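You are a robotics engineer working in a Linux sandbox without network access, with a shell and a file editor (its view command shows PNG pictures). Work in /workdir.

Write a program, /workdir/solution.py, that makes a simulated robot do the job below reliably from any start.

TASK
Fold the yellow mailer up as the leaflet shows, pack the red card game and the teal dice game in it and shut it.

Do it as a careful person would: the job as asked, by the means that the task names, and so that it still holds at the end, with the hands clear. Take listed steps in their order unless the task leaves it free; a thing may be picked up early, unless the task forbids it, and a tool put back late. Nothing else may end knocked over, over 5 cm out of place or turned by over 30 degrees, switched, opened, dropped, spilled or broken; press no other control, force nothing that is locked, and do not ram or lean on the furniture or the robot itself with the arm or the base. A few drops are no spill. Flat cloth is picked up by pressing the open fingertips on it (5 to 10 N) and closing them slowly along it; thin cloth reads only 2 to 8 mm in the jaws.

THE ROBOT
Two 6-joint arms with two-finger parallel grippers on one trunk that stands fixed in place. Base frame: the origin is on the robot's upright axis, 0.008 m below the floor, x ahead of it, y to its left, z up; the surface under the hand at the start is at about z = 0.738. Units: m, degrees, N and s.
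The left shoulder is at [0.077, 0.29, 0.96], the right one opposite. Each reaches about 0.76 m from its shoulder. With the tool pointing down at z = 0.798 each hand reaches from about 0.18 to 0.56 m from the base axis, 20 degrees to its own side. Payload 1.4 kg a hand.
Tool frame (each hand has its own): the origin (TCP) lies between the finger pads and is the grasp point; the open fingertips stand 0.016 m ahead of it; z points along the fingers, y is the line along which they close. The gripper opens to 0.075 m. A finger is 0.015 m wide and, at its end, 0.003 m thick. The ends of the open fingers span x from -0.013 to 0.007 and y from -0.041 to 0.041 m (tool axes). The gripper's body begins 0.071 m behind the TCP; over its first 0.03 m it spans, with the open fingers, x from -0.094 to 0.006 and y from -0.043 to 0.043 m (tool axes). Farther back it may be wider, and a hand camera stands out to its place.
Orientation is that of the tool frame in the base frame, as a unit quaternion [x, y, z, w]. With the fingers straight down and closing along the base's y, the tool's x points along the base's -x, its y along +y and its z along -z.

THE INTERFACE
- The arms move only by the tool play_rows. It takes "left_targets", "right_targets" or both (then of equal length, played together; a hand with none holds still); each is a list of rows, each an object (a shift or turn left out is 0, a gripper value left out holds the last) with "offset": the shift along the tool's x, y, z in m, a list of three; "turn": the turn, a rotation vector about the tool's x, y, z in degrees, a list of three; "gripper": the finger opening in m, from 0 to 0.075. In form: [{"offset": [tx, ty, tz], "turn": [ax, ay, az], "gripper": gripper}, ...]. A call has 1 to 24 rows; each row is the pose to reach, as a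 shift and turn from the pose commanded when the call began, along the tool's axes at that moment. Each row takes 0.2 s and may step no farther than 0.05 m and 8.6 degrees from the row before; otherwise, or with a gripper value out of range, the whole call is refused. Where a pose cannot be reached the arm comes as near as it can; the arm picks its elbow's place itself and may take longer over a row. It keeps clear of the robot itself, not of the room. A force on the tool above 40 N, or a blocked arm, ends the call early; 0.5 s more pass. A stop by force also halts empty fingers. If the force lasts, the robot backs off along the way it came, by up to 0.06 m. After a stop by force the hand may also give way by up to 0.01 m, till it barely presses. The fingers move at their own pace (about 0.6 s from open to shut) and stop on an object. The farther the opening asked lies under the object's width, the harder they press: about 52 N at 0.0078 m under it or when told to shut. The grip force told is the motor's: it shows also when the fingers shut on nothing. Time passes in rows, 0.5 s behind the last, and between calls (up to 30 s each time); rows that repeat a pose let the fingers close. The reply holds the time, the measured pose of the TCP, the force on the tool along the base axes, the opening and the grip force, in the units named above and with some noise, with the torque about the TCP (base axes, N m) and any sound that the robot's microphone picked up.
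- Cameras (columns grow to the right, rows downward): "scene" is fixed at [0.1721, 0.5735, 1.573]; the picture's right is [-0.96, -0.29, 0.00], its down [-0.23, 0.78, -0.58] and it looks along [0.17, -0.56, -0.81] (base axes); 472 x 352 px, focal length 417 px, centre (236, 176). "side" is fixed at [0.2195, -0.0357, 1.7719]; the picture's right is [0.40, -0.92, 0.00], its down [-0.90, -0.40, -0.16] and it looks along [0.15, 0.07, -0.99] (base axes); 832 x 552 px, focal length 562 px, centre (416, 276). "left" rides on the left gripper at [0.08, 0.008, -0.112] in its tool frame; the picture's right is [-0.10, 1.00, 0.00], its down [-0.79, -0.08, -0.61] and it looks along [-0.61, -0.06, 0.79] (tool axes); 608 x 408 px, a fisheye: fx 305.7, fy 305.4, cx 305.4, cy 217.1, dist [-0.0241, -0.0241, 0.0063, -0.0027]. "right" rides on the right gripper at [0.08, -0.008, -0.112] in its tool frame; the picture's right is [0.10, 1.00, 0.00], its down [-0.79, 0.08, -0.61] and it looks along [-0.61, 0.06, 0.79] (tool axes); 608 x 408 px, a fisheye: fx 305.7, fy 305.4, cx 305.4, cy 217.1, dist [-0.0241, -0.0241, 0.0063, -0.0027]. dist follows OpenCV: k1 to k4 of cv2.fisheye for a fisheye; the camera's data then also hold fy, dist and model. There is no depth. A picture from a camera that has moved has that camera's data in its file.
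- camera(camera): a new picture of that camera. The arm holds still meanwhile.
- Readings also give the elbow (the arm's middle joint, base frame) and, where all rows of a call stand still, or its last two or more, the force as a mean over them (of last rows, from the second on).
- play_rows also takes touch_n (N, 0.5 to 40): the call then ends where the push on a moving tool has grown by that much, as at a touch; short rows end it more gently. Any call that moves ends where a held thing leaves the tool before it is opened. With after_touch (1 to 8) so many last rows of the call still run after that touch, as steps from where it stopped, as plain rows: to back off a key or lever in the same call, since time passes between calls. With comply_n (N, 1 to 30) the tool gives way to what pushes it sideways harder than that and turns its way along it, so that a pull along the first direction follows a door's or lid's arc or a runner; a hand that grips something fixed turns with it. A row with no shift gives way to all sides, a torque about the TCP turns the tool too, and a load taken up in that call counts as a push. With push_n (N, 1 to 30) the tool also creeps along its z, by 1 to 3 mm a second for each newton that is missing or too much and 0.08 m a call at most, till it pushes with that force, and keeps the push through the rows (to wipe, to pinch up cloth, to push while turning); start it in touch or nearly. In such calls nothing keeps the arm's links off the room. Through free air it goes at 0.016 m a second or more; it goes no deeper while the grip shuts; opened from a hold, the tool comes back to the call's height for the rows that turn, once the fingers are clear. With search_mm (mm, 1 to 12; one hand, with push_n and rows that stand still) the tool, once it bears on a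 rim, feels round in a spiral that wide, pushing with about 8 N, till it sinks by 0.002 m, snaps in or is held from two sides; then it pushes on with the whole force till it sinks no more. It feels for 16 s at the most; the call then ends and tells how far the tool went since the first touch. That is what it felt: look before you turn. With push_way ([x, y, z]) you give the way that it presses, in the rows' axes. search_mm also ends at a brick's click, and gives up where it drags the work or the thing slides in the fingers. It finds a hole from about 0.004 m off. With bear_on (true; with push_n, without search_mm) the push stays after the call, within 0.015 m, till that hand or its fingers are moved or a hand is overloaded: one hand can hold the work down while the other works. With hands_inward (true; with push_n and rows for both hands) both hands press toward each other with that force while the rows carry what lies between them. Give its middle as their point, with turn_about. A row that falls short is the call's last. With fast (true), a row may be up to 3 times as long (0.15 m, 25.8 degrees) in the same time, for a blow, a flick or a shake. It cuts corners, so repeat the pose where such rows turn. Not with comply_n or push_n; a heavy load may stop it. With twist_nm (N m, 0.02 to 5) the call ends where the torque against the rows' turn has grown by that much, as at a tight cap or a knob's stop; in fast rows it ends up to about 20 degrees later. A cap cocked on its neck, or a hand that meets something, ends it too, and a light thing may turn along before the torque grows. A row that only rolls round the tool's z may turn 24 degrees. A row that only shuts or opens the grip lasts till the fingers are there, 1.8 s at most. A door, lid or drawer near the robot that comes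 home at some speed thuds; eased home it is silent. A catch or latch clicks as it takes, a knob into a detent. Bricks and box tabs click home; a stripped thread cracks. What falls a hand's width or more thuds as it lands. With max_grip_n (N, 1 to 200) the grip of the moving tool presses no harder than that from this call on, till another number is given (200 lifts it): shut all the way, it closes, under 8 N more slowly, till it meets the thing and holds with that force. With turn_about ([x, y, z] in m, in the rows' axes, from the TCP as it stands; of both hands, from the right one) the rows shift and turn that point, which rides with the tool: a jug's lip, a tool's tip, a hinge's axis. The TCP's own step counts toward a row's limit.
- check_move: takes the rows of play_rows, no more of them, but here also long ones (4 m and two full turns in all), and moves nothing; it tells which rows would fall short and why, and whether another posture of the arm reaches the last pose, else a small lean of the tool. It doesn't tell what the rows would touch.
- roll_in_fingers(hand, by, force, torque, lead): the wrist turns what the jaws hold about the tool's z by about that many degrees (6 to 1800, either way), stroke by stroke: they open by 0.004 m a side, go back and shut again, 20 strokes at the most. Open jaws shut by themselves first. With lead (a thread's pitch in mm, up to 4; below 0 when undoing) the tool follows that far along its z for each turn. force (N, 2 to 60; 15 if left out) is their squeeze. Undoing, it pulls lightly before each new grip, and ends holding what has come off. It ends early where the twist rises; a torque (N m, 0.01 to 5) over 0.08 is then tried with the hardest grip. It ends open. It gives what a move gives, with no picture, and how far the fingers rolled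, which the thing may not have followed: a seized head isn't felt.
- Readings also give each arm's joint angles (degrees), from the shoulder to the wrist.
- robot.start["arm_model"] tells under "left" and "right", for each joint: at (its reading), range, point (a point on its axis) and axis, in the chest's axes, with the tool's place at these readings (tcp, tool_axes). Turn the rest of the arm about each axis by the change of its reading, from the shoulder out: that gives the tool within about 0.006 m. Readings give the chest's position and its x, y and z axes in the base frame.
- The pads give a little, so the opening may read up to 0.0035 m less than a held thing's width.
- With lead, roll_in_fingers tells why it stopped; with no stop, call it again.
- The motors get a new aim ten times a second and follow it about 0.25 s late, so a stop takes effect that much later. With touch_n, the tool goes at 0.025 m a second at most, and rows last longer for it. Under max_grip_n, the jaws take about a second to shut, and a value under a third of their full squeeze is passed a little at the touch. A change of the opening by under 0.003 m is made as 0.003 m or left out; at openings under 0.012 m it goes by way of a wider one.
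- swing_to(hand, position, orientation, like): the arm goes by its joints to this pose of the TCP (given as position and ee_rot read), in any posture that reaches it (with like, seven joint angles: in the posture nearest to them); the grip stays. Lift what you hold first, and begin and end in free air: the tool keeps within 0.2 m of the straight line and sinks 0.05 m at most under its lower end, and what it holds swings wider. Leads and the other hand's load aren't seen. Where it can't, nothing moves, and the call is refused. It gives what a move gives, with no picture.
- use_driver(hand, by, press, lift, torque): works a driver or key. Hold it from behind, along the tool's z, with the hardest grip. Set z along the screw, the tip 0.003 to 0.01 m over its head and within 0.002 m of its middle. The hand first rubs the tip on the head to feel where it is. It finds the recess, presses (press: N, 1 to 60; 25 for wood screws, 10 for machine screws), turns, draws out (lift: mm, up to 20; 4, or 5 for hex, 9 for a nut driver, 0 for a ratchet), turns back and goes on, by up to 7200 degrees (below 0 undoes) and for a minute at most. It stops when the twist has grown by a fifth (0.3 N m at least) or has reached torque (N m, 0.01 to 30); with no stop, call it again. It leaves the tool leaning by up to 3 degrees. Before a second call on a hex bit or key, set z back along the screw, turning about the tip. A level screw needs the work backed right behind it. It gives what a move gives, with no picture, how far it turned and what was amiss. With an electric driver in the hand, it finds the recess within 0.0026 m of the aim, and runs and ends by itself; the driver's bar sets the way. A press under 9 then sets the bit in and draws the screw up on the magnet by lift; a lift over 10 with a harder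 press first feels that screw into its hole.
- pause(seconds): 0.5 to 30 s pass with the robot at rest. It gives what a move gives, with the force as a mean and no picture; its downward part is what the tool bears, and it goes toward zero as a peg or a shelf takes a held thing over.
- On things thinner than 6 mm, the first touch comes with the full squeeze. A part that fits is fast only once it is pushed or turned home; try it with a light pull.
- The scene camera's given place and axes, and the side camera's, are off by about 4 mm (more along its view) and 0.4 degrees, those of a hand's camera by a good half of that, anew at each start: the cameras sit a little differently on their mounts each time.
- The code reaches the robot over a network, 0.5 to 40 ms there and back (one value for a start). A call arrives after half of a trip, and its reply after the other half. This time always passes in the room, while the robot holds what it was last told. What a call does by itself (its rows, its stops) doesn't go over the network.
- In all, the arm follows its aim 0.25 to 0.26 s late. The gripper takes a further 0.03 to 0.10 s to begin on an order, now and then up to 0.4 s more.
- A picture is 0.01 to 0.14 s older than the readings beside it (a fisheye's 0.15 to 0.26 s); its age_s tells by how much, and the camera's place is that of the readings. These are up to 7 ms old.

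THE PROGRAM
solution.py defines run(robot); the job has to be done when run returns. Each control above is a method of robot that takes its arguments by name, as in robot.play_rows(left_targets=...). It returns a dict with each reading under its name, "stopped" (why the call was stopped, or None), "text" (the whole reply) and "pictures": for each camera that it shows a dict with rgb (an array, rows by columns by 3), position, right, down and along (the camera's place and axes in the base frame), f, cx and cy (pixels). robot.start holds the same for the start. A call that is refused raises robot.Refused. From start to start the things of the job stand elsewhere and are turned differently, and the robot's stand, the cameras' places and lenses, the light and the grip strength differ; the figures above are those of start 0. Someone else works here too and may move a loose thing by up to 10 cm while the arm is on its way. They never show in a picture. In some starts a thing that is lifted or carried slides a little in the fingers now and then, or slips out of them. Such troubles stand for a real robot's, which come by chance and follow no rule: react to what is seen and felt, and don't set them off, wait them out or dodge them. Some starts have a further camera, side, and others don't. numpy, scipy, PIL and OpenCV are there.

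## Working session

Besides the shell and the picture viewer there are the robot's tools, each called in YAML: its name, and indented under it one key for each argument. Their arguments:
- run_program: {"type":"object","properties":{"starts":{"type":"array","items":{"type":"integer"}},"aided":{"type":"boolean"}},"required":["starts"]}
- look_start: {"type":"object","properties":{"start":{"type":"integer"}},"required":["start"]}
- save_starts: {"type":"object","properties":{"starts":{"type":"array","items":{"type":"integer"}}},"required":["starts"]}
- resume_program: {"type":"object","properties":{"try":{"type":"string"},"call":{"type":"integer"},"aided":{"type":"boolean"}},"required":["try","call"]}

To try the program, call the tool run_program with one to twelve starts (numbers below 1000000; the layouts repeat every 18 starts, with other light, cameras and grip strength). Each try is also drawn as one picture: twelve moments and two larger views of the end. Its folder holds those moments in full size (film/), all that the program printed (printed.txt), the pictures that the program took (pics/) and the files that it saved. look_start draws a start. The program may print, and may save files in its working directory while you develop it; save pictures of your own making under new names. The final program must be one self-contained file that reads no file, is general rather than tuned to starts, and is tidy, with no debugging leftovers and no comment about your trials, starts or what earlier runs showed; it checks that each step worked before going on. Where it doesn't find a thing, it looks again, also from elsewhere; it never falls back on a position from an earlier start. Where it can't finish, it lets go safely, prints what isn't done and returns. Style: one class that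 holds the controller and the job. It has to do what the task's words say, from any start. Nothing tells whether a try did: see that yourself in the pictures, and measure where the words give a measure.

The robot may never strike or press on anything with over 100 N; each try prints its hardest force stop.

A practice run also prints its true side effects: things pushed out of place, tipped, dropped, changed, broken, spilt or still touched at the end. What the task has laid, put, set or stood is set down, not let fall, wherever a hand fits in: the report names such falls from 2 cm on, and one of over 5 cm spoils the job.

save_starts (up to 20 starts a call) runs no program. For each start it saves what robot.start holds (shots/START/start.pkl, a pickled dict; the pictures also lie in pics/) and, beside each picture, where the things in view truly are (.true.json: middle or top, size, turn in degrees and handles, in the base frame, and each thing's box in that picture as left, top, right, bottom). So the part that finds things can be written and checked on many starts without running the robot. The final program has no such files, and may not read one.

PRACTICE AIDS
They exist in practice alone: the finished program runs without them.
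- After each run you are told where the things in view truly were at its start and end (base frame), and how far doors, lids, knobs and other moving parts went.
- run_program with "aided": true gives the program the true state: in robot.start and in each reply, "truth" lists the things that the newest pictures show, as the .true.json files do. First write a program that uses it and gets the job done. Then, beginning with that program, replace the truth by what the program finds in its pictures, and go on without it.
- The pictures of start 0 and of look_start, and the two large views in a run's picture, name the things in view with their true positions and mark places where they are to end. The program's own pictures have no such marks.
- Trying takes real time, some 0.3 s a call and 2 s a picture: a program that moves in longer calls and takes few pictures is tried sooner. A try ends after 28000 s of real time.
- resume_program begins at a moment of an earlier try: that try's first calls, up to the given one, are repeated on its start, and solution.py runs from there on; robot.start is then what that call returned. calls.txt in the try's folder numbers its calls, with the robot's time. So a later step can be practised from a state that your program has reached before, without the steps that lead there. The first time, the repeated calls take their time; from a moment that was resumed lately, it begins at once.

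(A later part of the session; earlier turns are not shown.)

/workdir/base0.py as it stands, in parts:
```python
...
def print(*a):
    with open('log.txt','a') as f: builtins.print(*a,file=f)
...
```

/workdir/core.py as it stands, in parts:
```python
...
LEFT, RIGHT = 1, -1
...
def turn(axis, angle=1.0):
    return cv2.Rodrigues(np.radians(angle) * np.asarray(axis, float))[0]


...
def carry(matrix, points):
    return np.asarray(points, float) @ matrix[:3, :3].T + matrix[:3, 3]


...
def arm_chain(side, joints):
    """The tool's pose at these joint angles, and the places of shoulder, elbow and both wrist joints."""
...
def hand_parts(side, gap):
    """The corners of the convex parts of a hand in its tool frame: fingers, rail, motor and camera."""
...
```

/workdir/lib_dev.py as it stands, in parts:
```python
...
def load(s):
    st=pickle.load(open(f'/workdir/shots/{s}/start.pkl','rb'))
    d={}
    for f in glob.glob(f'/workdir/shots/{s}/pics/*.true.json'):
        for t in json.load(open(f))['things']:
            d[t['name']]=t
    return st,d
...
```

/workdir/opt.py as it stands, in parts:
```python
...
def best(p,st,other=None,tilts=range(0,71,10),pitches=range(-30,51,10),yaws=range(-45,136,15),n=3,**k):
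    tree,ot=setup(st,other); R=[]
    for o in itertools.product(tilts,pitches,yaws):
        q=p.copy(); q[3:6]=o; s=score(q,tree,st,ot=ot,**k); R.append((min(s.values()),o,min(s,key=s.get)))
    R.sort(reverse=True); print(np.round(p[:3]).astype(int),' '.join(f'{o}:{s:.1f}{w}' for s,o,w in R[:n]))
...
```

```bash
cd /workdir && cat > /tmp/tri.py <<'E'
import json,sys,numpy as np
sys.path.append('/workdir')
from core import *
def cam(f):
    d=json.load(open(f)); return d
S=cam('/workdir/runs/093_start46/pics/220_scene.json'); D=cam('/workdir/runs/093_start46/pics/221_side.json')
print(S.keys())
def ray(c,p):
    d=np.array(c['along'])+np.array(c['right'])*(p[0]-c['cx'])/c['f']+np.array(c['down'])*(p[1]-c['cy'])/c['f']
    return np.array(c['position'])*1000,d/np.linalg.norm(d)
def tri(p,q):
    (a,u),(b,v)=ray(S,p),ray(D,q)
    t=np.linalg.lstsq(np.c_[u,-v],b-a,rcond=None)[0]
    return (a+t[0]*u+b+t[1]*v)/2, np.linalg.norm(a+t[0]*u-b-t[1]*v)
print('BL',tri((100,218),(527,110)))
def onplane(p,q1,q2):
    b,v1=ray(D,q1); _,v2=ray(D,q2); n=np.cross(v1,v2); a,u=ray(S,p); return a+u*((b-a)@n)/(u@n)
TR=onplane((107,62),(832,178),(788,214)); BR=onplane((146,121),(832,178),(788,214))
print('TR',TR,'mid right',BR)
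print('TL',onplane((25,125),(527,110),(603,0)))
j=np.array([-3.6,74.6,42.7,62.2,22.8,-26.7])
T,pl=arm_chain(RIGHT,j); print(np.round(pl)); print(T.round(2))
axes=turn(Z,j[0])@turn(Y,j[1]+j[2]-90+j[3]); print(axes.round(2))
def proj(c,P):
    d=P-np.array(c['position'])*1000; z=d@c['along']; return np.round([c['cx']+c['f']*(d@c['right'])/z,c['cy']+c['f']*(d@c['down'])/z])
for h in (0,40,60,80,100):
    P=pl[3]+axes[:,2]*h; print(h,P.round(),proj(S,P),proj(D,P))
E
python /tmp/tri.py; python - <<'E'
import json,glob
for s in (46,10,0,1,2,3,4,5,6,7,8,9,11,12,13,14,15,16,17):
    fs=glob.glob(f'/workdir/shots/{s}/pics/*scene.true.json')
    if not fs: continue
    d=json.load(open(fs[0]))
    L=d if isinstance(d,list) else d.get('things',d)
    for t in L:
        if 'leaflet' in json.dumps(t): print(s,json.dumps(t)[:260])
E
```

```text
dict_keys(['position', 'right', 'down', 'along', 'f', 'cx', 'cy', 'age_s'])
BL (array([700.8,  85.7, 750.2]), np.float64(1.6773596411489193))
TR [ 735.8 -340.7 1010.9] mid right [ 633.4 -314.3  826.4]
TL [847.   47.4 997.1]
[[  80. -301.  960.]
 [ 334. -317. 1030.]
 [ 579. -333.  971.]
 [ 579. -333.  897.]]
[[  -0.9   -0.4    0.1  550. ]
 [  -0.1    0.4    0.9 -184.8]
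 [  -0.4    0.8   -0.4  814. ]
 [   0.     0.     0.     1. ]]
[[ 0.   0.1  1. ]
 [-0.   1.  -0.1]
 [-1.   0.   0. ]]
0 [ 579. -333.  897.] [162.  98.] [754. 275.]
40 [ 619. -335.  897.] [149.  98.] [770. 254.]
60 [ 639. -336.  898.] [143.  97.] [777. 243.]
80 [ 659. -338.  898.] [137.  97.] [785. 233.]
100 [ 679. -339.  898.] [130.  97.] [792. 222.]
```

```bash
cd /workdir && ls shots | tr '\n' ' '; ls shots/3 shots/3/pics; cat src/dev.py; python - <<'E'
from PIL import Image
import glob
c=Image.new('RGB',(6*300,3*260))
for s in range(18):
    f=glob.glob(f'/workdir/shots/{s}/pics/*scene.png')[0]
    im=Image.open(f); c.paste(im.resize((300,int(300*im.size[1]/im.size[0]))),((s%6)*300,(s//6)*260))
c.save('/workdir/v/z.png')
E
```

```text
0 1 10 11 12 13 14 15 16 17 2 3 4 5 6 7 8 9 shots/3:
pics
start.pkl

shots/3/pics:
000_left.json
000_left.png
000_left.true.json
000_right.json
000_right.png
000_right.true.json
000_scene.json
000_scene.png
000_scene.true.json
000_side.json
000_side.png
000_side.true.json

import re, pickle, base64, builtins, time, traceback, zlib
np.set_printoptions(suppress=True, precision=1, linewidth=200)
AB={'right outer wall':('outer',-1),'right wall top':('top',-1),'right inner wall':('inner',-1),'left outer wall':('outer',1),'left wall top':('top',1),'left inner wall':('inner',1),'front wall':'front','back wall':'back','left front ear':('front ear',1),'right front ear':('front ear',-1),'left back ear':('back ear',1),'right back ear':('back ear',-1),'lid':'lid','left lid wing':('wing',1),'right lid wing':('wing',-1),'tuck flap':'tuck'}
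def short(n): return n if isinstance(n,str) else ('L' if n[1]>0 else 'R')+''.join(w[0] for w in n[0].split())
def log(*a):
    with open('log.txt','a') as f: builtins.print(re.sub(r'(?<=\S) +',' ',re.sub(r'\[ +','[',' '.join(map(str,a)))),file=f)
def true_angles(r): return {AB[t['name'][14:]]:t['now'] for t in r.get('truth',[]) if 'now' in t and t['name'][14:] in AB}
def true_thing(r,n): return next((t for t in r.get('truth',[]) if t['name']==n),None)
class Counted:
    def __init__(s,robot,n=0): s.r=robot; s.n=n; s.start=robot.start; s.Refused=robot.Refused; s.last=robot.start
    def __getattr__(s,k):
        def f(**kw):
            s.n+=1; o=s.last=getattr(s.r,k)(**kw)
            if o.get('stopped'): log('STOP',s.n,re.sub(r'.*\((\w).*?(left the|force|block).*',r'\1 \2',o['stopped'])[:90])
            for key in o:
                if not any(w in key for w in('position','ee_rot','force','moment','width','joint','elbow','chest','time','text','stopped','pictures','truth','taken','stops so')): log(s.n,key.replace(' on something, up to','')[:34],str(o[key])[:200])
            if 'leant' in o['text'] and k!='camera' and getattr(s,'peek',0): log(o['stopped'],o['right_joint angles'],o['left_joint angles']); s.camera(camera='side'); s.camera(camera='scene')
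            return o
        return f
class Dev(MailerJob):
    VERB=False; prev={}
    def __init__(s,robot,saved=None):
        MailerJob.__init__(s,Counted(robot)); s.shots=[]; s.marks={}; s.tag=''
        if saved:
            d=pickle.loads(zlib.decompress(base64.b64decode(saved))); s.robot.n=d.pop('n'); s.__dict__.update(d)
    def mark(s,name):
        d={k:v for k,v in s.__dict__.items() if k not in('robot','reading','shots','marks','views')}; d['n']=s.robot.n
        s.marks[name]=(s.robot.n,base64.b64encode(zlib.compress(pickle.dumps(d)))); pickle.dump(s.marks,open('marks.pkl','wb')); s.tag=name
    def truth(s,changes=False):
        r=s.robot.last; m=true_thing(r,'yellow mailer'); A=true_angles(r); d={short(k):f'={A[k]+.001:.0f}' for k in NAMES if k in A and not(k[0] in LATCHED and s.angle('outer',k[1])>80)}
        for k,m in (('M',m),('red',true_thing(r,'red card game')),('teal',true_thing(r,'teal dice game'))):
            if m: d[k]=f"{np.round(np.array(m['centre'])*1000).astype(int)} {m['yaw']+90*(k=='M'):.0f}"+(f" tilt{m['tilt']}" if m['tilt'] else '')
        o=' '.join(k+v for k,v in d.items() if v!=(Dev.prev.get(k,'=0') if changes else '=0')); Dev.prev.update(d); return o
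    def note(s,tag,*sides,finger=0):
        log(tag,*[f"{HAND[h][0]}{s.where(h,finger)[:3]} e{(s.where(h,finger)-s.target(h,finger))[:3]} g{s.read_gap(h):.1f}" for h in sides],s.truth())
    def shoot(s,side):
        v=MailerJob.shoot(s,side)
        s.shots.append(dict(side=side,tag=s.tag,n=s.robot.n,lens=v['lens'],reading={k:x for k,x in s.reading.items() if k not in('pictures','text')},truth=s.robot.last.get('truth'),state=s.state.copy(),error={k:x.copy() for k,x in s.error.items()}))
        return v
    def fit_arms(s,x,f=()):
        t=time.process_time(); m=MailerJob.fit_arms(s,x,f); len(x)>2 and log('fit %.1f'%m.max(),len(x),s.state[:4],len(f))
        return m
    def tlook(s,subject=(10,0,30),eye=(-120,240,270)):
        s.go({h:[np.maximum(unloaded(s.target(h)),at(-999,110,110,-99,-99,-999)),viewpoint(eye,subject)] for h in HAND},step=40); V=[]
        for h in HAND:
            s.learn_lag(h,.2); V.append(s.shoot(h))
            for k,a in true_angles(s.robot.last).items(): s.state[FOLD[k]]=a
        sp=np.zeros(20); sp[[0,1,3,6]]=20,20,8,8; sp[[4,5]]=8*(s.state[FOLD['outer',1]]<80)
        st,res=s.align(V,s.state,sp,np.r_[1.5,1.5,1.5,.3,.3,.3],(30,20,12,8,5,3,3)); log('look',st[:7],'d',(st-s.state)[[0,1,3]],'%.2f %d'%s.agreement(res),s.truth()); s.state=st; s.agree=s.agreement(res)[0]
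    def go(s,paths,step=25.,**kw):
        o=MailerJob.go(s,paths,step,**kw)
        if s.VERB:
            log(f' {s.robot.n}',*[f"{HAND[h][0]}{np.round(s.where(h,p[-1][7])[:3]).astype(int)} e{np.round((s.where(h,p[-1][7])-p[-1])[:3]).astype(int)} ft{np.round(s.reading[HAND[h]+'_ft_force']).astype(int)} g{s.read_gap(h):.{1 if s.read_gap(h)<12 else 0}f}" for h,p in paths.items()],s.truth(True))
        return o
    trace=[]
    def look(s,expected=None):
        n=len(s.shots); old=s.state.copy()
        try: V=MailerJob.look(s,expected)
        finally:
            A={}
            for sh in s.shots[n:]: sh['expected']=expected; A.update(true_angles(sh) if sh['truth'] else {})
            k=list(expected or {}); d=(s.state-old)[[0,1,3]]
            log(f"{s.robot.n}",*[f"{short(q)}={s.state[FOLD[q]]:.0f}"+(f"/{A[q]:.0f}!" if abs(s.state[FOLD[q]]-A.get(q,np.nan))>5 else '') for q in k+[q for q in FOLD if q not in k] if q in k[:1] or (abs(s.state[FOLD[q]]-A.get(q,np.nan))>5 and (q in k or abs(s.state[FOLD[q]]-old[FOLD[q]])>3 or A[q]>30)) or abs(s.state[FOLD[q]]-(expected or {}).get(q,old[FOLD[q]]))>8],f'ag{s.agree:.2f}x{len(s.shots)-n}'*int(s.agree<.75 or len(s.shots)-n>2),f'at{np.round(s.state[[0,1,3]]).astype(int)}d{np.round(d).astype(int)}'*int(not k or np.abs(d).max()>5))
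        return V
    def measure(s,*a):
        o=MailerJob.measure(s,*a); s.agree=o[1]; return o
    VSTEP=(); STOP=None; LIMIT=9
    def insist(s,what,done,action,expected):
        name=f"{short(what)}{expected.get(what,'')}"; c=[0]
        def act():
            c[0]+=1
            if name==s.STOP or c[0]>s.LIMIT: s.mark(name+"'"*(c[0]-1)); raise SystemError('halt '+name)
            s.mark(name+"'"*(c[0]-1)); s.VERB=any(name.startswith(v) for v in s.VSTEP)
            try: action()
            except Exception as e: log('  FAIL',name,s.robot.n,str(e)[:80],[f'{f.name}' for f in traceback.extract_tb(e.__traceback__)][2:]); raise
            finally: s.VERB=False
        MailerJob.insist(s,what,done,act,expected)
    def make_room(s,*a):
        s.mark('room%d'%s.robot.n); s.VERB='room' in s.VSTEP; MailerJob.make_room(s,*a); s.VERB=False
    def check_games(s,c):
        MailerJob.check_games(s,c); log(s.packed,*[f"{np.round(carry(np.linalg.inv(s.frame),g['pose'][:3,3])).astype(int)}m{g['misfit']:.1f}" for g in s.games.values()])
    def jaws(s,f,*h):
        MailerJob.jaws(s,f,*h)
        if s.VERB: log(' jaws',f,[round(s.read_gap(k),1) for k in h],s.truth(True))
    def grip(s,f,*h):
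        MailerJob.grip(s,f,*h)
        if s.VERB: log(' grip',[round(s.read_gap(k),1) for k in h],s.truth(True))
    def play(s,plan,*a,**kw):
        o=None
        try: MailerJob.play(s,plan,*a,**kw)
        finally:
          for h in plan: Dev.trace.append(dict(n=s.robot.n,h=h,ok=o,rows=np.array([arm_joints(h,t) for t,_ in plan[h]]),q=s.read_joints(h),aim=s.aim[h].copy(),force=s.force[h].copy(),head=s.heading[h].copy(),tag=s.tag,gap=s.read_gap(h),truth={**true_angles(s.robot.last),**{k:np.r_[np.array(m['centre'])*1000,m['yaw']+90*(k=='M'),m['tilt']] for k,m in (('M',true_thing(s.robot.last,'yellow mailer')),('red',true_thing(s.robot.last,'red card game')),('teal',true_thing(s.robot.last,'teal dice game'))) if m}},ft=s.reading[HAND[h]+'_ft_force']))
        return o
    def steps(s,side,path,tag='',**kw):
        for p in path:
            s.go({side:[p]},**kw); s.note(f'  {tag}',side,finger=p[7])
def run(robot):
    j=Dev(robot,SAVED); j.tag=TAG
    try: experiment(j)
    except Exception as e: log('EXC',repr(e),[f'{f.name}:{f.lineno}' for f in traceback.extract_tb(e.__traceback__)][1:])
    log('END t',j.reading['time'],'calls',j.robot.n,j.truth())
    pickle.dump(Dev.trace,open('trace.pkl','wb')); pickle.dump(j.shots,open('shots.pkl','wb'))
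def both(*p): return {h:list(p) for h in HAND}
def tframe(j):
    m=true_thing(j.robot.last,'yellow mailer'); j.state[:2]=np.array(m['centre'][:2])*1000; j.state[3]=m['yaw']+90
```

View /workdir/v/z.png

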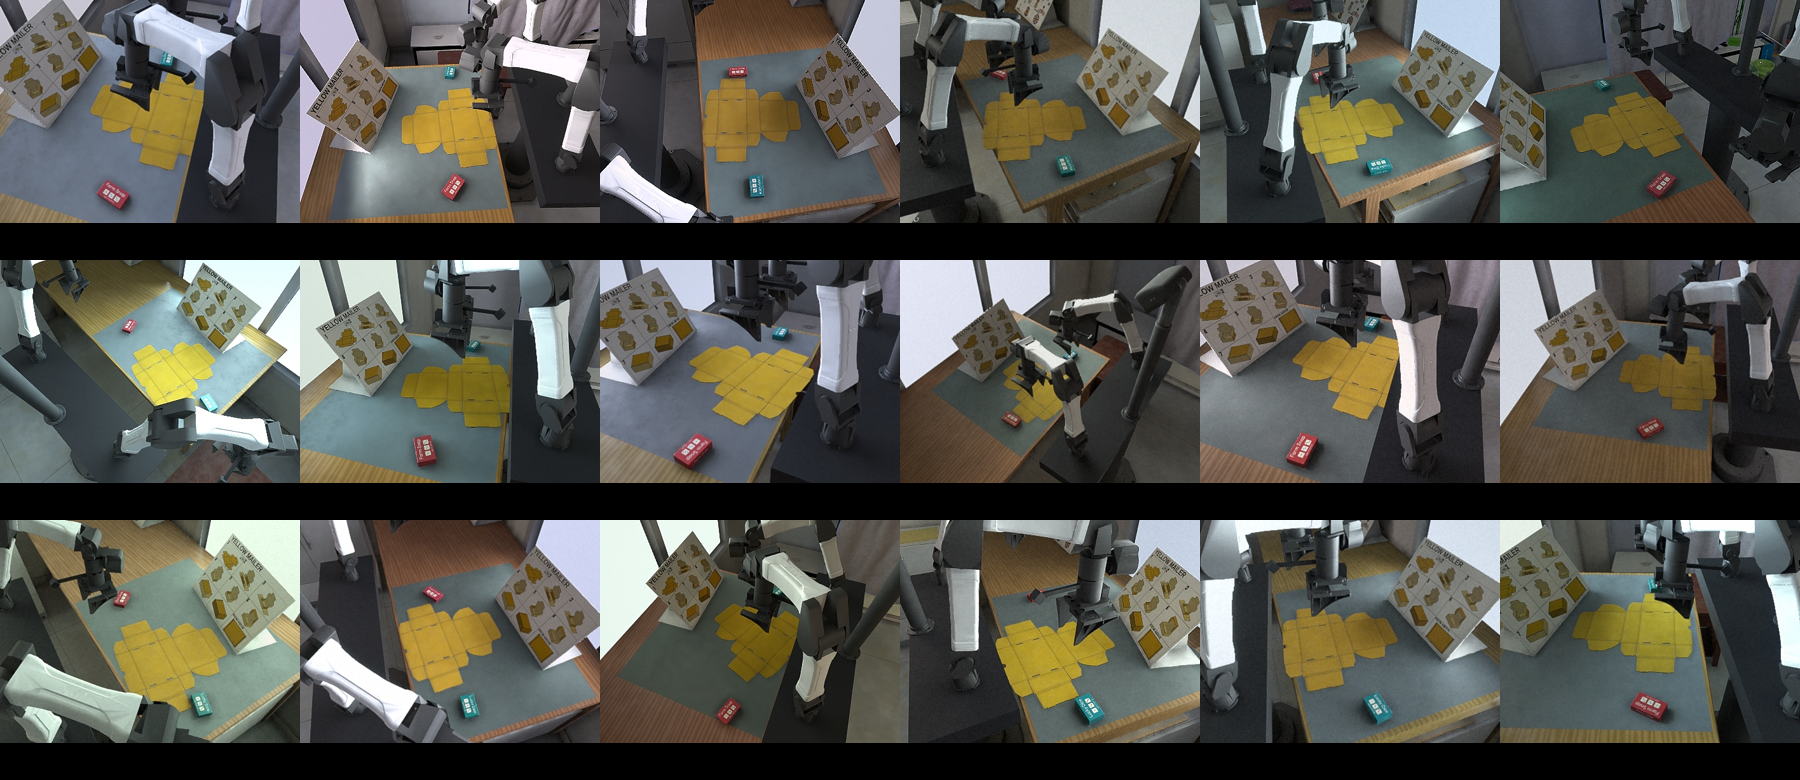

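```bash
cd /workdir && cat > /tmp/lf.py <<'E'
import json,sys,numpy as np,cv2,glob,pickle
sys.path.append('/workdir')
tiles=[]
for s in range(18):
    c=json.load(open(f'/workdir/shots/{s}/pics/000_scene.json')); im=cv2.imread(f'/workdir/shots/{s}/pics/000_scene.png')
    T=json.load(open(f'/workdir/shots/{s}/pics/000_scene.true.json')); T=T if isinstance(T,list) else T['things']
    m=[t for t in T if t['name']=='yellow mailer'][0]; z=m['centre'][2]
    xs=np.linspace(.9,.45,226); ys=np.linspace(.2,-.45,326)
    P=np.stack(np.broadcast_arrays(xs[:,None],ys[None],z),-1)-c['position']
    d=P@c['along']; t=cv2.remap(im,(c['cx']+c['f']*(P@c['right'])/d).astype('f'),(c['cy']+c['f']*(P@c['down'])/d).astype('f'),cv2.INTER_LINEAR)
    t=np.clip(t*1.4,0,255).astype('u1')
    for x in (500,600,700,800): cv2.line(t,(0,(900-x)//2),(325,(900-x)//2),(0,0,255),1) if x==600 else [cv2.circle(t,((200-y)//2,(900-x)//2),1,(0,0,255),-1) for y in range(-400,201,100)]
    cv2.line(t,(100,0),(100,225),(255,0,0),1)
    cv2.putText(t,f"{s}: {m['centre'][0]*1000:.0f},{m['centre'][1]*1000:.0f},{m['yaw']+90:.0f}",(3,14),0,.5,(0,255,0),2); tiles.append(t)
cv2.imwrite('/workdir/v/z.png',np.vstack([np.hstack(tiles[i:i+6]) for i in (0,6,12)]))
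print([t['name'] for t in T if 'now' not in t])
E
python /tmp/lf.py
```

```text
['yellow mailer', 'red card game', 'yellow mailer inside', 'teal dice game']
```

View /workdir/v/z.png

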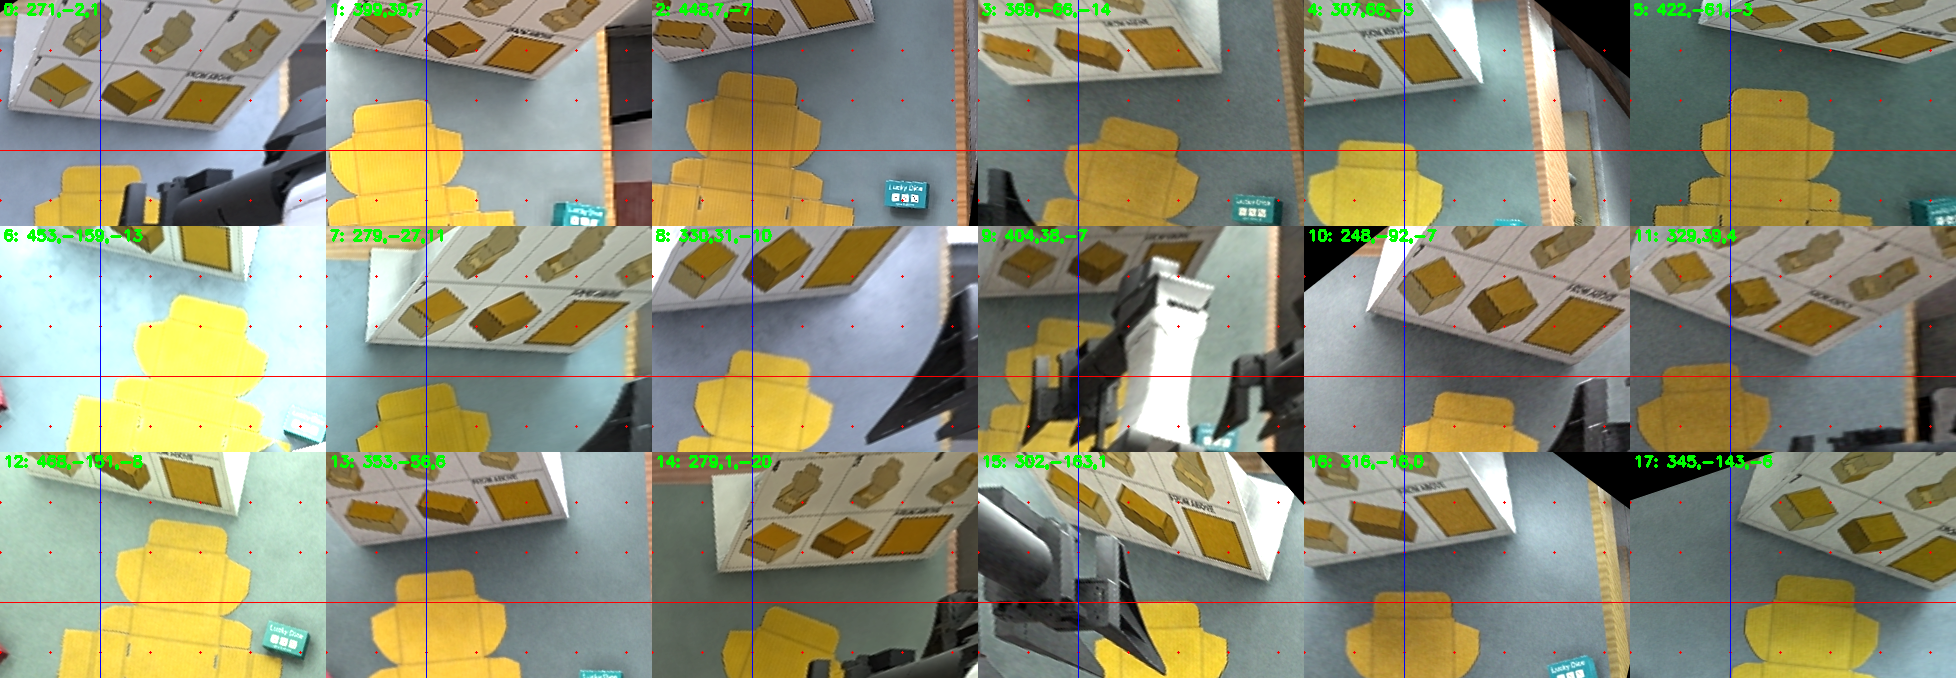

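```bash
cd /workdir && cat > lf.py <<'E'
import sys,pickle,glob,numpy as np
from core import *
def reach(h,q,gap,z0):
    T,pl=arm_chain(h,q); A=turn(Z,-h*q[0])@turn(Y,q[1]+q[2]-90+q[3])
    mot=np.array([pl[3]+A@[30*np.cos(a),30*np.sin(a),80] for a in np.linspace(0,6.3,12)])
    hp=carry(T,np.vstack(hand_parts(h,gap)))
    o=[]
    for P in (mot,hp):
        r=P[:,0]-.56*(P[:,2]-z0); o.append((r.max(),P[r.argmax(),1]))
    return o
if __name__=='__main__':
  for run in sys.argv[1:]:
    tr=pickle.load(open(f'runs/{run}/trace.pkl','rb')); best={}
    M0=next(t['truth']['M'] for t in tr if 'M' in t['truth'])
    for t in tr:
        for q in list(t['rows'])+[t['q']]:
            for k,(r,y) in zip('mh',reach(t['h'],q,t['gap'],M0[2])):
                key=t['tag'].rstrip("'")
                if r>best.get(key,(0,))[0]: best[key]=(r,y,k,t['n'])
    print(run,M0[:2].round(),' '.join(f"{k}:{v[0]:.0f}{v[2]}(y{v[1]:.0f},n{v[3]})" for k,v in best.items() if v[0]>470))
E
python lf.py 091_start46 091_start43 091_start44 091_start41; cat src/p2_ctl.py | sed -n 1,246p
```

```text
091_start46 [248. -92.] front17:473m(y-76,n123) back86:612h(y-152,n189) Lbe87:609h(y163,n259) Lo90:484h(y269,n327) Rbe87:588h(y-208,n383)
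091_start43 [279. -27.] Lw17:511h(y25,n68) back33:495h(y204,n82) back86:607h(y-131,n183) Lbe87:593h(y178,n253) Rbe87:578h(y-190,n382) tuck62:476h(y143,n612)
091_start44 [330.  31.] Rw17:547h(y-25,n66) back33:530h(y-199,n83) front17:494m(y69,n138) back86:621h(y132,n195) Rbe87:596h(y-182,n266) Ro90:471h(y-298,n334) Lbe87:602h(y190,n397) Lo90:475h(y289,n453) Lw88:471h(y-189,n560) tuck62:474h(y152,n617)
091_start41 [422. -61.] :526h(y93,n27) cal:504h(y-217,n31) room38:473m(y101,n43) Rw17:614h(y-51,n65) back33:629h(y-266,n80) front17:488m(y-110,n107) back86:601h(y-254,n167) Lbe87:602h(y152,n239) Lo90:476h(y270,n307) Rbe87:580h(y-207,n379) red:558h(y241,n500) teal:522h(y-392,n531)
class MailerJob:
    """Controller, perception and the steps of the job."""

    def __init__(self, robot):
        self.robot = robot
        self.reading = robot.start
        self.error = {side: ARM_ERROR.copy() for side in HAND}
        self.lag = {side: np.array([-JOINT_LAG, JOINT_LAG]) for side in HAND}
        self.heading = {side: np.zeros(6) for side in HAND}
        self.command = {side: self.read_tool(side) for side in HAND}
        self.aim = {side: self.read_joints(side) for side in HAND}
        self.gap = {side: OPEN for side in HAND}
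        self.gripping = set()
        self.astray = False
        self.clicks = 0
        self.games = {}
        self.packed = set()
        self.ahead = None
        self.pin = None
        self.force = {side: np.zeros(3) for side in HAND}
        self.strain = {side: np.zeros(6) for side in HAND}
        self.state = np.r_[0, 0, TABLE_GUESS, np.zeros(len(NAMES))]

    # ---- Readings and motion

    @property
    def frame(self):
        return mailer_frame(self.state)

    @property
    def near(self):
        return LEFT if self.state[1] > 0 else RIGHT

    def angle(self, name, side=None):
        return self.state[FOLD[(name, side) if side else name]]

    def read_tool(self, side):
        axes = Rotation.from_quat(self.reading[HAND[side] + '_ee_rot']).as_matrix()
        return pose(axes, 1000 * np.asarray(self.reading[HAND[side] + '_position']))

    def read_joints(self, side):
        return arm_joints(side, self.read_tool(side))

    def read_gap(self, side):
        return 1000 * self.reading[HAND[side] + '_width']

    def give(self, side):
        """How far each joint is held back from its command by more than its own friction."""
        return arm_joints(side, self.command[side]) - self.read_joints(side) - self.friction(side)

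    def friction(self, side):
        share = (self.heading[side] + 1) / 2
        return (1 - share) * self.lag[side][0] + share * self.lag[side][1]

    def tool(self, side):
        return true_tool(side, self.read_joints(side) - FLEX * self.give(side), self.error[side])

    def where(self, side, finger=0.0):
        """The waypoint at which a hand truly is."""
        return waypoint_of(side, self.frame, self.tool(side), self.read_gap(side), finger)

    def target(self, side, finger=0.0):
        """The waypoint to which a hand was last sent."""
        tool = true_tool(side, self.aim[side], self.error[side])
        return waypoint_of(side, self.frame, tool, self.gap[side], finger, self.force[side])

    def swing(self, side, point=None):
        """Go to a waypoint in free air, or stay, by an absolute command, after which the commanded pose is known."""
        tool = self.read_tool(side)
        if point is not None:
            self.aim[side] = joints_for(side, tool_at(side, self.frame, point), self.error[side])
            tool = arm_chain(side, self.aim[side])[0]
        self.reading = self.robot.swing_to(hand=HAND[side], position=(tool[:3, 3] / 1000).tolist(),
                                           orientation=Rotation.from_matrix(tool[:3, :3]).as_quat().tolist(),
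                                           like=list(self.reading[HAND[side] + '_joint angles']))
        self.command[side] = tool

    def go(self, paths, step=25.0, **options):
        """Lead the hands through their waypoints together, by at most step mm a row."""
        count = max(map(len, paths.values()))
        paths = {side: np.array([self.target(side, path[0][7]), *path, *[path[-1]] * (count - len(path))])
                 for side, path in paths.items()}
        rows = {side: [] for side in paths}
        for leg in np.diff(list(paths.values()), axis=1).swapaxes(0, 1):
            length = np.linalg.norm(leg[:, :3], axis=1) + np.abs(leg[:, 6]) / 2 + 2 * np.linalg.norm(leg[:, 8:], axis=1)
            count = int(max(length.max() / step, np.linalg.norm(leg[:, 3:6], axis=1).max() / 6)) + 1
            for change, (side, path) in zip(leg, paths.items()):
                start = rows[side][-1] if rows[side] else path[0]
                rows[side] += [start + change * (k + 1) / count for k in range(count)]
        return self.play({side: [self.lead(side, row) for row in rows[side]] for side in rows}, **options)

    def lead(self, side, point):
        """The command for a waypoint: each soft joint is sent on by what the push and its friction hold it back."""
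        tip = fingertip(side, *point[6:8])
        joints = joints_in_range(side, tool_at(side, self.frame, point), self.error[side], tip)
        force = self.frame[:3, :3] @ (point[8:] * [1, side, 1])
        strain = (1 + FLEX) * np.degrees(levers(side, joints, tip) @ force / JOINT_STIFFNESS)
        change = joints + strain - self.aim[side] - self.strain[side]
        self.heading[side] = np.clip(self.heading[side] + change / 0.12, -1, 1)
        self.aim[side], self.strain[side], self.gap[side], self.force[side] = joints, strain, point[6], point[8:]
        joints = joints + strain + self.friction(side)
        return arm_chain(side, np.clip(joints, JOINT_RANGE[0] + 1, JOINT_RANGE[1] - 1))[0], point[6]

    def play(self, plan, stops=0, **options):
        """Send lists of (pose, gap) to the arms. After a stop by a jolt or by card leaving the jaws, go on slowly."""
        rows, longest = {side: [(self.command[side], None)] for side in plan}, 14 if stops else 48
        for entries in zip(*plan.values()):
            steps = [difference(tool, rows[side][-1][0]) for side, (tool, _) in zip(plan, entries)]
            count = int(max(max(np.linalg.norm(s[:3]) / longest, np.linalg.norm(s[3:]) / 8.4) for s in steps)) + 1
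            for side, step, (_, gap) in zip(plan, steps, entries):
                start = rows[side][-1][0]
                rows[side] += [(nudged(start, step * (k + 1) / count), gap) for k in range(count)]
        total = max(map(len, rows.values()))
        for first in range(1, total, 24):
            targets = {}
            for side in plan:
                back = np.linalg.inv(self.command[side])
                steps = [(difference(back @ tool, np.eye(4)), gap) for tool, gap in rows[side][first:first + 24]]
                targets[HAND[side] + '_targets'] = [
                    {'offset': (s[:3] / 1000).tolist(), 'turn': s[3:].tolist(),
                     'gripper': 0.0 if side in self.gripping else float(np.clip(gap, 0, OPEN)) / 1000}
                    for s, gap in steps]
                self.command[side] = rows[side][first + len(steps) - 1][0]
            self.reading = self.robot.play_rows(**targets, **options)
            self.clicks += str(self.reading.get('heard')).count('click')
            stopped = self.reading['stopped']
            if stopped:
                row = first + int(re.search(r'row (\d+)', stopped + ' row 1')[1]) - 1
                left = {side: [(self.command[side], self.gap[side])] * (total - row) for side in HAND}
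                left.update({side: rows[side][row:] for side in plan})
                for side in HAND:
                    if stops and f'({HAND[side]}' in stopped:  # jaws that are opening may lose touch with the card
                        left[side] = [(tool, max(gap, self.read_gap(side) + 3.2)) for tool, gap in left[side]]
                    self.command[side] = self.read_tool(side)
                    with contextlib.suppress(self.robot.Refused):
                        self.swing(side)
                if stops < 6:
                    return self.play(left, stops + (1 if 'left the tool' in stopped else 3), **options)
            short = [float(metres) for metres in re.findall(r'short by ([\d.]+) m', self.reading['text'])]
            self.astray |= 'out of reach' in self.reading['text']
            if stopped or max(short, default=0) > 0.008:
                raise RuntimeError('a move ended early')

    def wait(self, seconds):
        self.reading = self.robot.pause(seconds=seconds)

    def grip(self, force, *sides):
        """Shut the fingers with this force, and keep them pressing until let_go."""
        self.gripping |= set(sides)
        self.play({side: [(self.command[side], 0.0)] * 4 for side in sides}, max_grip_n=force)
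        self.gap.update({side: self.read_gap(side) for side in sides})

    def jaws(self, gap, *sides):
        """Move only the fingers."""
        self.gripping -= set(sides)
        self.gap.update(dict.fromkeys(sides, gap))
        self.play({side: [(self.command[side], gap)] * 3 for side in sides}, max_grip_n=200)

    def learn_lag(self, side, trust):
        """After a move through free air, note by how much each joint has stayed behind its command."""
        behind = np.clip(arm_joints(side, self.command[side]) - self.read_joints(side), -2.5, 2.5)
        for way, lag in zip((-1, 1), self.lag[side]):
            lag += trust * (behind - lag) * (way * self.heading[side] > 0.9)

    def settle(self, *sides, within=1.2):
        """In free air, creep up on the last waypoint until the fingertips are there."""
        for _ in range(3):
            plan = {}
            for side in sides:
                if np.linalg.norm((self.where(side) - self.target(side))[:3]) > within:
                    self.learn_lag(side, 0.8)
                    missing = self.aim[side] - self.read_joints(side)
                    self.heading[side] = np.where(np.abs(missing) > 0.08, np.sign(missing), self.heading[side])
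                    plan[side] = [self.lead(side, self.target(side))]
            if not plan:
                break
            self.play(plan)

    def bend(self, side, path, first, last, back=None, stride=12.0, dwell=0.0):
        """Push a panel along path(angle), a stride at a time, harder while the finger lags; then ease it back.

        Gives False if the finger stalls or comes off the path.
        """
        angles = np.linspace(first, last, 150)
        points = np.array([path(angle) for angle in angles])
        along = np.r_[0, np.cumsum(np.linalg.norm(np.diff(points[:, :3], axis=0), axis=1))]
        ways, push, done, stalls = unit(np.gradient(points[:, :3], axis=0)), 0.0, 0.0, 0
        while done < along[-1] - 2 and stalls < 6:
            goal = np.abs(along - done - stride).argmin()
            self.go({side: [points[goal] + pushing(*push * ways[goal])]}, step=7)
            offsets = self.where(side, points[goal, 7])[:3] - points[:, :3]
            nearest = np.linalg.norm(offsets, axis=1).argmin()
            reached = along[nearest] + offsets[nearest] @ ways[nearest]
            if np.linalg.norm(np.cross(offsets[nearest], ways[nearest])) > 18:
                break
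            push = np.clip(push + 0.1 * (along[goal] - reached) + 0.3 * stalls, -4, 5)
            done, stalls = max(done, reached), (stalls + 1) * (reached < done + 1)
        if dwell:
            self.wait(dwell)
        if back is not None:
            retreat = np.linspace(angles[nearest], min(back, (first + angles[nearest]) / 2), 7)
            self.go({side: [unloaded(path(angle)) for angle in retreat]}, step=15)
        return done > along[-1] - 6

    def steer(self, side, path):
        """Keep a fingertip on its waypoints against a load that isn't known well. Gives False if it strays."""
        extra = np.zeros(3)
        for point in path:
            self.go({side: [point + pushing(*extra)]}, step=8)
            missing = (point - self.where(side, point[7]))[:3]
            extra = np.clip(extra + 0.11 * missing, -4, 4)
            if np.linalg.norm(missing) > 20:
                return False
        return True

    def land(self, points):
        """Lower fingertips gently onto their waypoints, and only then press."""
        self.go({side: [unloaded(point) + at(0, 0, 35)] for side, point in points.items()})
        self.go({side: [unloaded(point) + at(0, 0, 7)] for side, point in points.items()}, step=9)
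        self.settle(*points, within=2.5)
        self.go({side: [unloaded(point), point] for side, point in points.items()}, step=8)

    def rise(self, *sides, height=40.0, out=0.0):
        """Stop pushing and lift the fingertips, first by as much outward if they lie against a wall."""
        here = {side: unloaded(self.target(side)) for side in sides}
        self.go({side: [point, point + at(0, out, out / 3), point + at(0, out, height)] for side, point in here.items()}, step=15)

    def hover(self, points, height=90.0):
        self.go({side: [np.r_[point[:2], height, unloaded(point)[3:]]] for side, point in points.items()})

    def back_off(self):
        """After a step has gone wrong: stop pushing, let go, draw the fingers out and fix the commanded poses anew."""
        for side in sorted(HAND, key=lambda one: -self.force[one][2]):
            here = self.where(side)
            out = withdrawn(here, 70 * (here[2] < 230), min(here[6] + 20 * (side in self.gripping or 1 < here[6] < 15), OPEN))
            for move in (lambda: self.go({side: [here]}), lambda: self.jaws(out[6], side),
                         lambda: self.go({side: [out]}, step=12), lambda: self.swing(side, self.target(side))):
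                with contextlib.suppress(RuntimeError, self.robot.Refused):
                    move()

    def attempt(self, action, *arguments):
        try:
            action(*arguments)
        except (RuntimeError, self.robot.Refused):
            self.back_off()
```

```bash
cd /workdir && ls runs/091_start46 runs/091_start46/film | head -40; cat > /tmp/lf2.py <<'E'
import json,sys,numpy as np,cv2,glob,pickle
sys.path.append('/workdir')
tr=pickle.load(open('/workdir/runs/091_start46/trace.pkl','rb')); z=next(t['truth']['M'] for t in tr if 'M' in t['truth'])[2]/1000; print(z)
T=json.load(open(f'/workdir/shots/10/pics/000_scene.true.json')); T=T if isinstance(T,list) else T['things']; print([t for t in T if t['name']=='yellow mailer'])
tiles=[]
for f in ('runs/093_start46/pics/220_scene','runs/093_start46/pics/221_side','shots/10/pics/000_scene'):
    c=json.load(open(f'/workdir/{f}.json')); im=cv2.imread(f'/workdir/{f}.png')
    xs=np.linspace(.9,.45,451); ys=np.linspace(.2,-.45,651)
    P=np.stack(np.broadcast_arrays(xs[:,None],ys[None],z),-1)-c['position']
    d=P@c['along']; t=cv2.remap(im,(c['cx']+c['f']*(P@c['right'])/d).astype('f'),(c['cy']+c['f']*(P@c['down'])/d).astype('f'),cv2.INTER_LINEAR)
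    for x in (500,600,700,800): [cv2.circle(t,((200-y),(900-x)),2,(0,0,255),-1) for y in range(-400,201,100)]
    tiles.append(t)
cv2.imwrite('/workdir/v/z.png',np.hstack(tiles))
from lf import *
for t in tr:
    if 184<=t['n']<=196 and t['h']==-1: print(t['n'],np.round(t['q']),np.round(reach(-1,t['q'],t['gap'],z*1000)).ravel(),np.round(reach(-1,t['rows'][-1],t['gap'],z*1000)).ravel())
E
python /tmp/lf2.py
```

```text
runs/091_start46:
calls.txt
film
film.png
log.txt
marks.pkl
pics
printed.txt
shots.pkl
solution.py
trace.pkl

runs/091_start46/film:
00_0s.png
01_45s.png
02_85s.png
03_125s.png
04_177s.png
05_249s.png
06_346s.png
07_477s.png
08_653s.png
09_763s.png
10_895s.png
11_1041s.png
0.736
[{'name': 'yellow mailer', 'centre': [0.248, -0.092, 0.732], 'size': [0.186, 0.128, 0.003], 'yaw': -97.0, 'tilt': 0, 'foot_top_z': [0.731, 0.734], 'box': [231, 145, 311, 211]}]
['yellow mailer', 'red card game', 'yellow mailer inside', 'teal dice game']Traceback (most recent call last):
  File "/tmp/lf2.py", line 16, in <module>
    if 184<=t['n']<=196 and t['h']==-1: print(t['n'],np.round(t['q']),np.round(reach(-1,t['q'],t['gap'],z*1000)).ravel(),np.round(reach(-1,t['rows'][-1],t['gap'],z*1000)).ravel())
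                                                                               ^^^^^
NameError: name 'reach' is not defined
```

View /workdir/v/z.png

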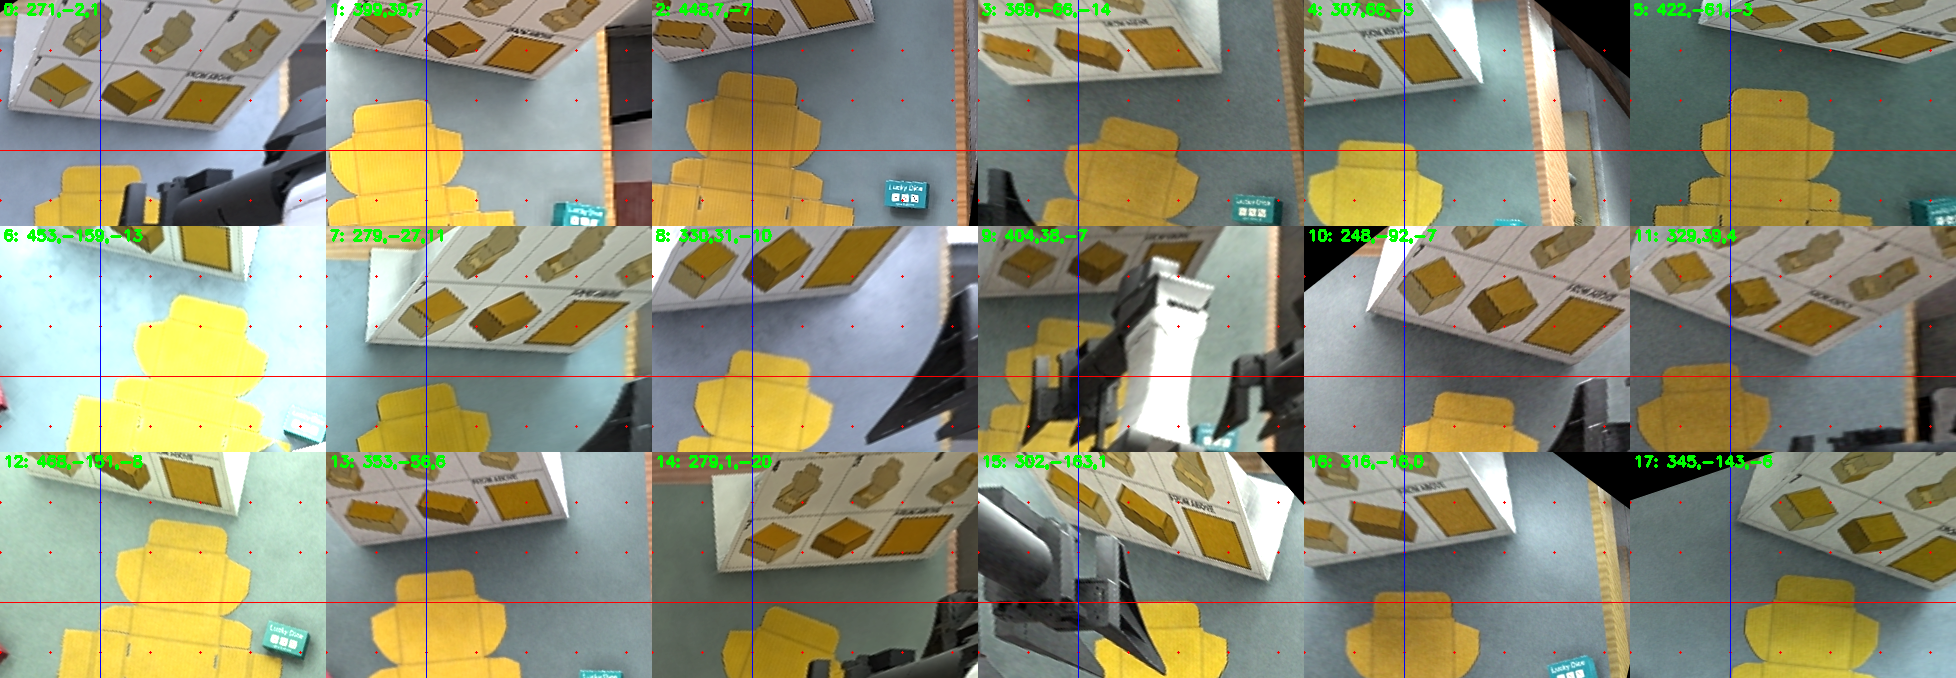

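```bash
cd /workdir && mv /tmp/lf.py /tmp/lf_all.py && python /tmp/lf2.py
```

```text
0.736
[{'name': 'yellow mailer', 'centre': [0.248, -0.092, 0.732], 'size': [0.186, 0.128, 0.003], 'yaw': -97.0, 'tilt': 0, 'foot_top_z': [0.731, 0.734], 'box': [231, 145, 311, 211]}]
185 [ -4.  71.  39.  70.  23. -27.] [ 560. -337.  579. -236.] [ 564. -340.  582. -238.]
189 [ 6. 69. 58. 31. 24. -3.] [ 582. -241.  612. -152.] [ 575. -238.  608. -150.]
189 [ 6. 69. 58. 31. 24. -3.] [ 582. -241.  612. -152.] [ 575. -238.  608. -150.]
190 [  6.  60.  70.  26.  24. -12.] [ 546. -239.  577. -146.] [ 541. -235.  572. -142.]
191 [  6.  54.  78.  24.  23. -21.] [ 516. -237.  542. -139.] [ 509. -232.  533. -134.]
192 [  7.  47.  86.  22.  25. -30.] [ 484. -232.  499. -130.] [ 478. -227.  492. -125.]
193 [  8.  41.  94.  21.  28. -41.] [ 451. -225.  460. -156.] [ 444. -220.  451. -151.]
194 [ 10.  35. 103.  18.  30. -53.] [ 419. -217.  433.  -96.] [ 412. -212.  422. -148.]
195 [ 10.  33. 106.  17.  32. -59.] [ 405. -213.  425.  -96.] [ 399. -209.  415. -241.]
196 [ 10.  32. 108.  15.  33. -67.] [ 400. -215.  443. -247.] [ 394. -214.  438. -246.]
```

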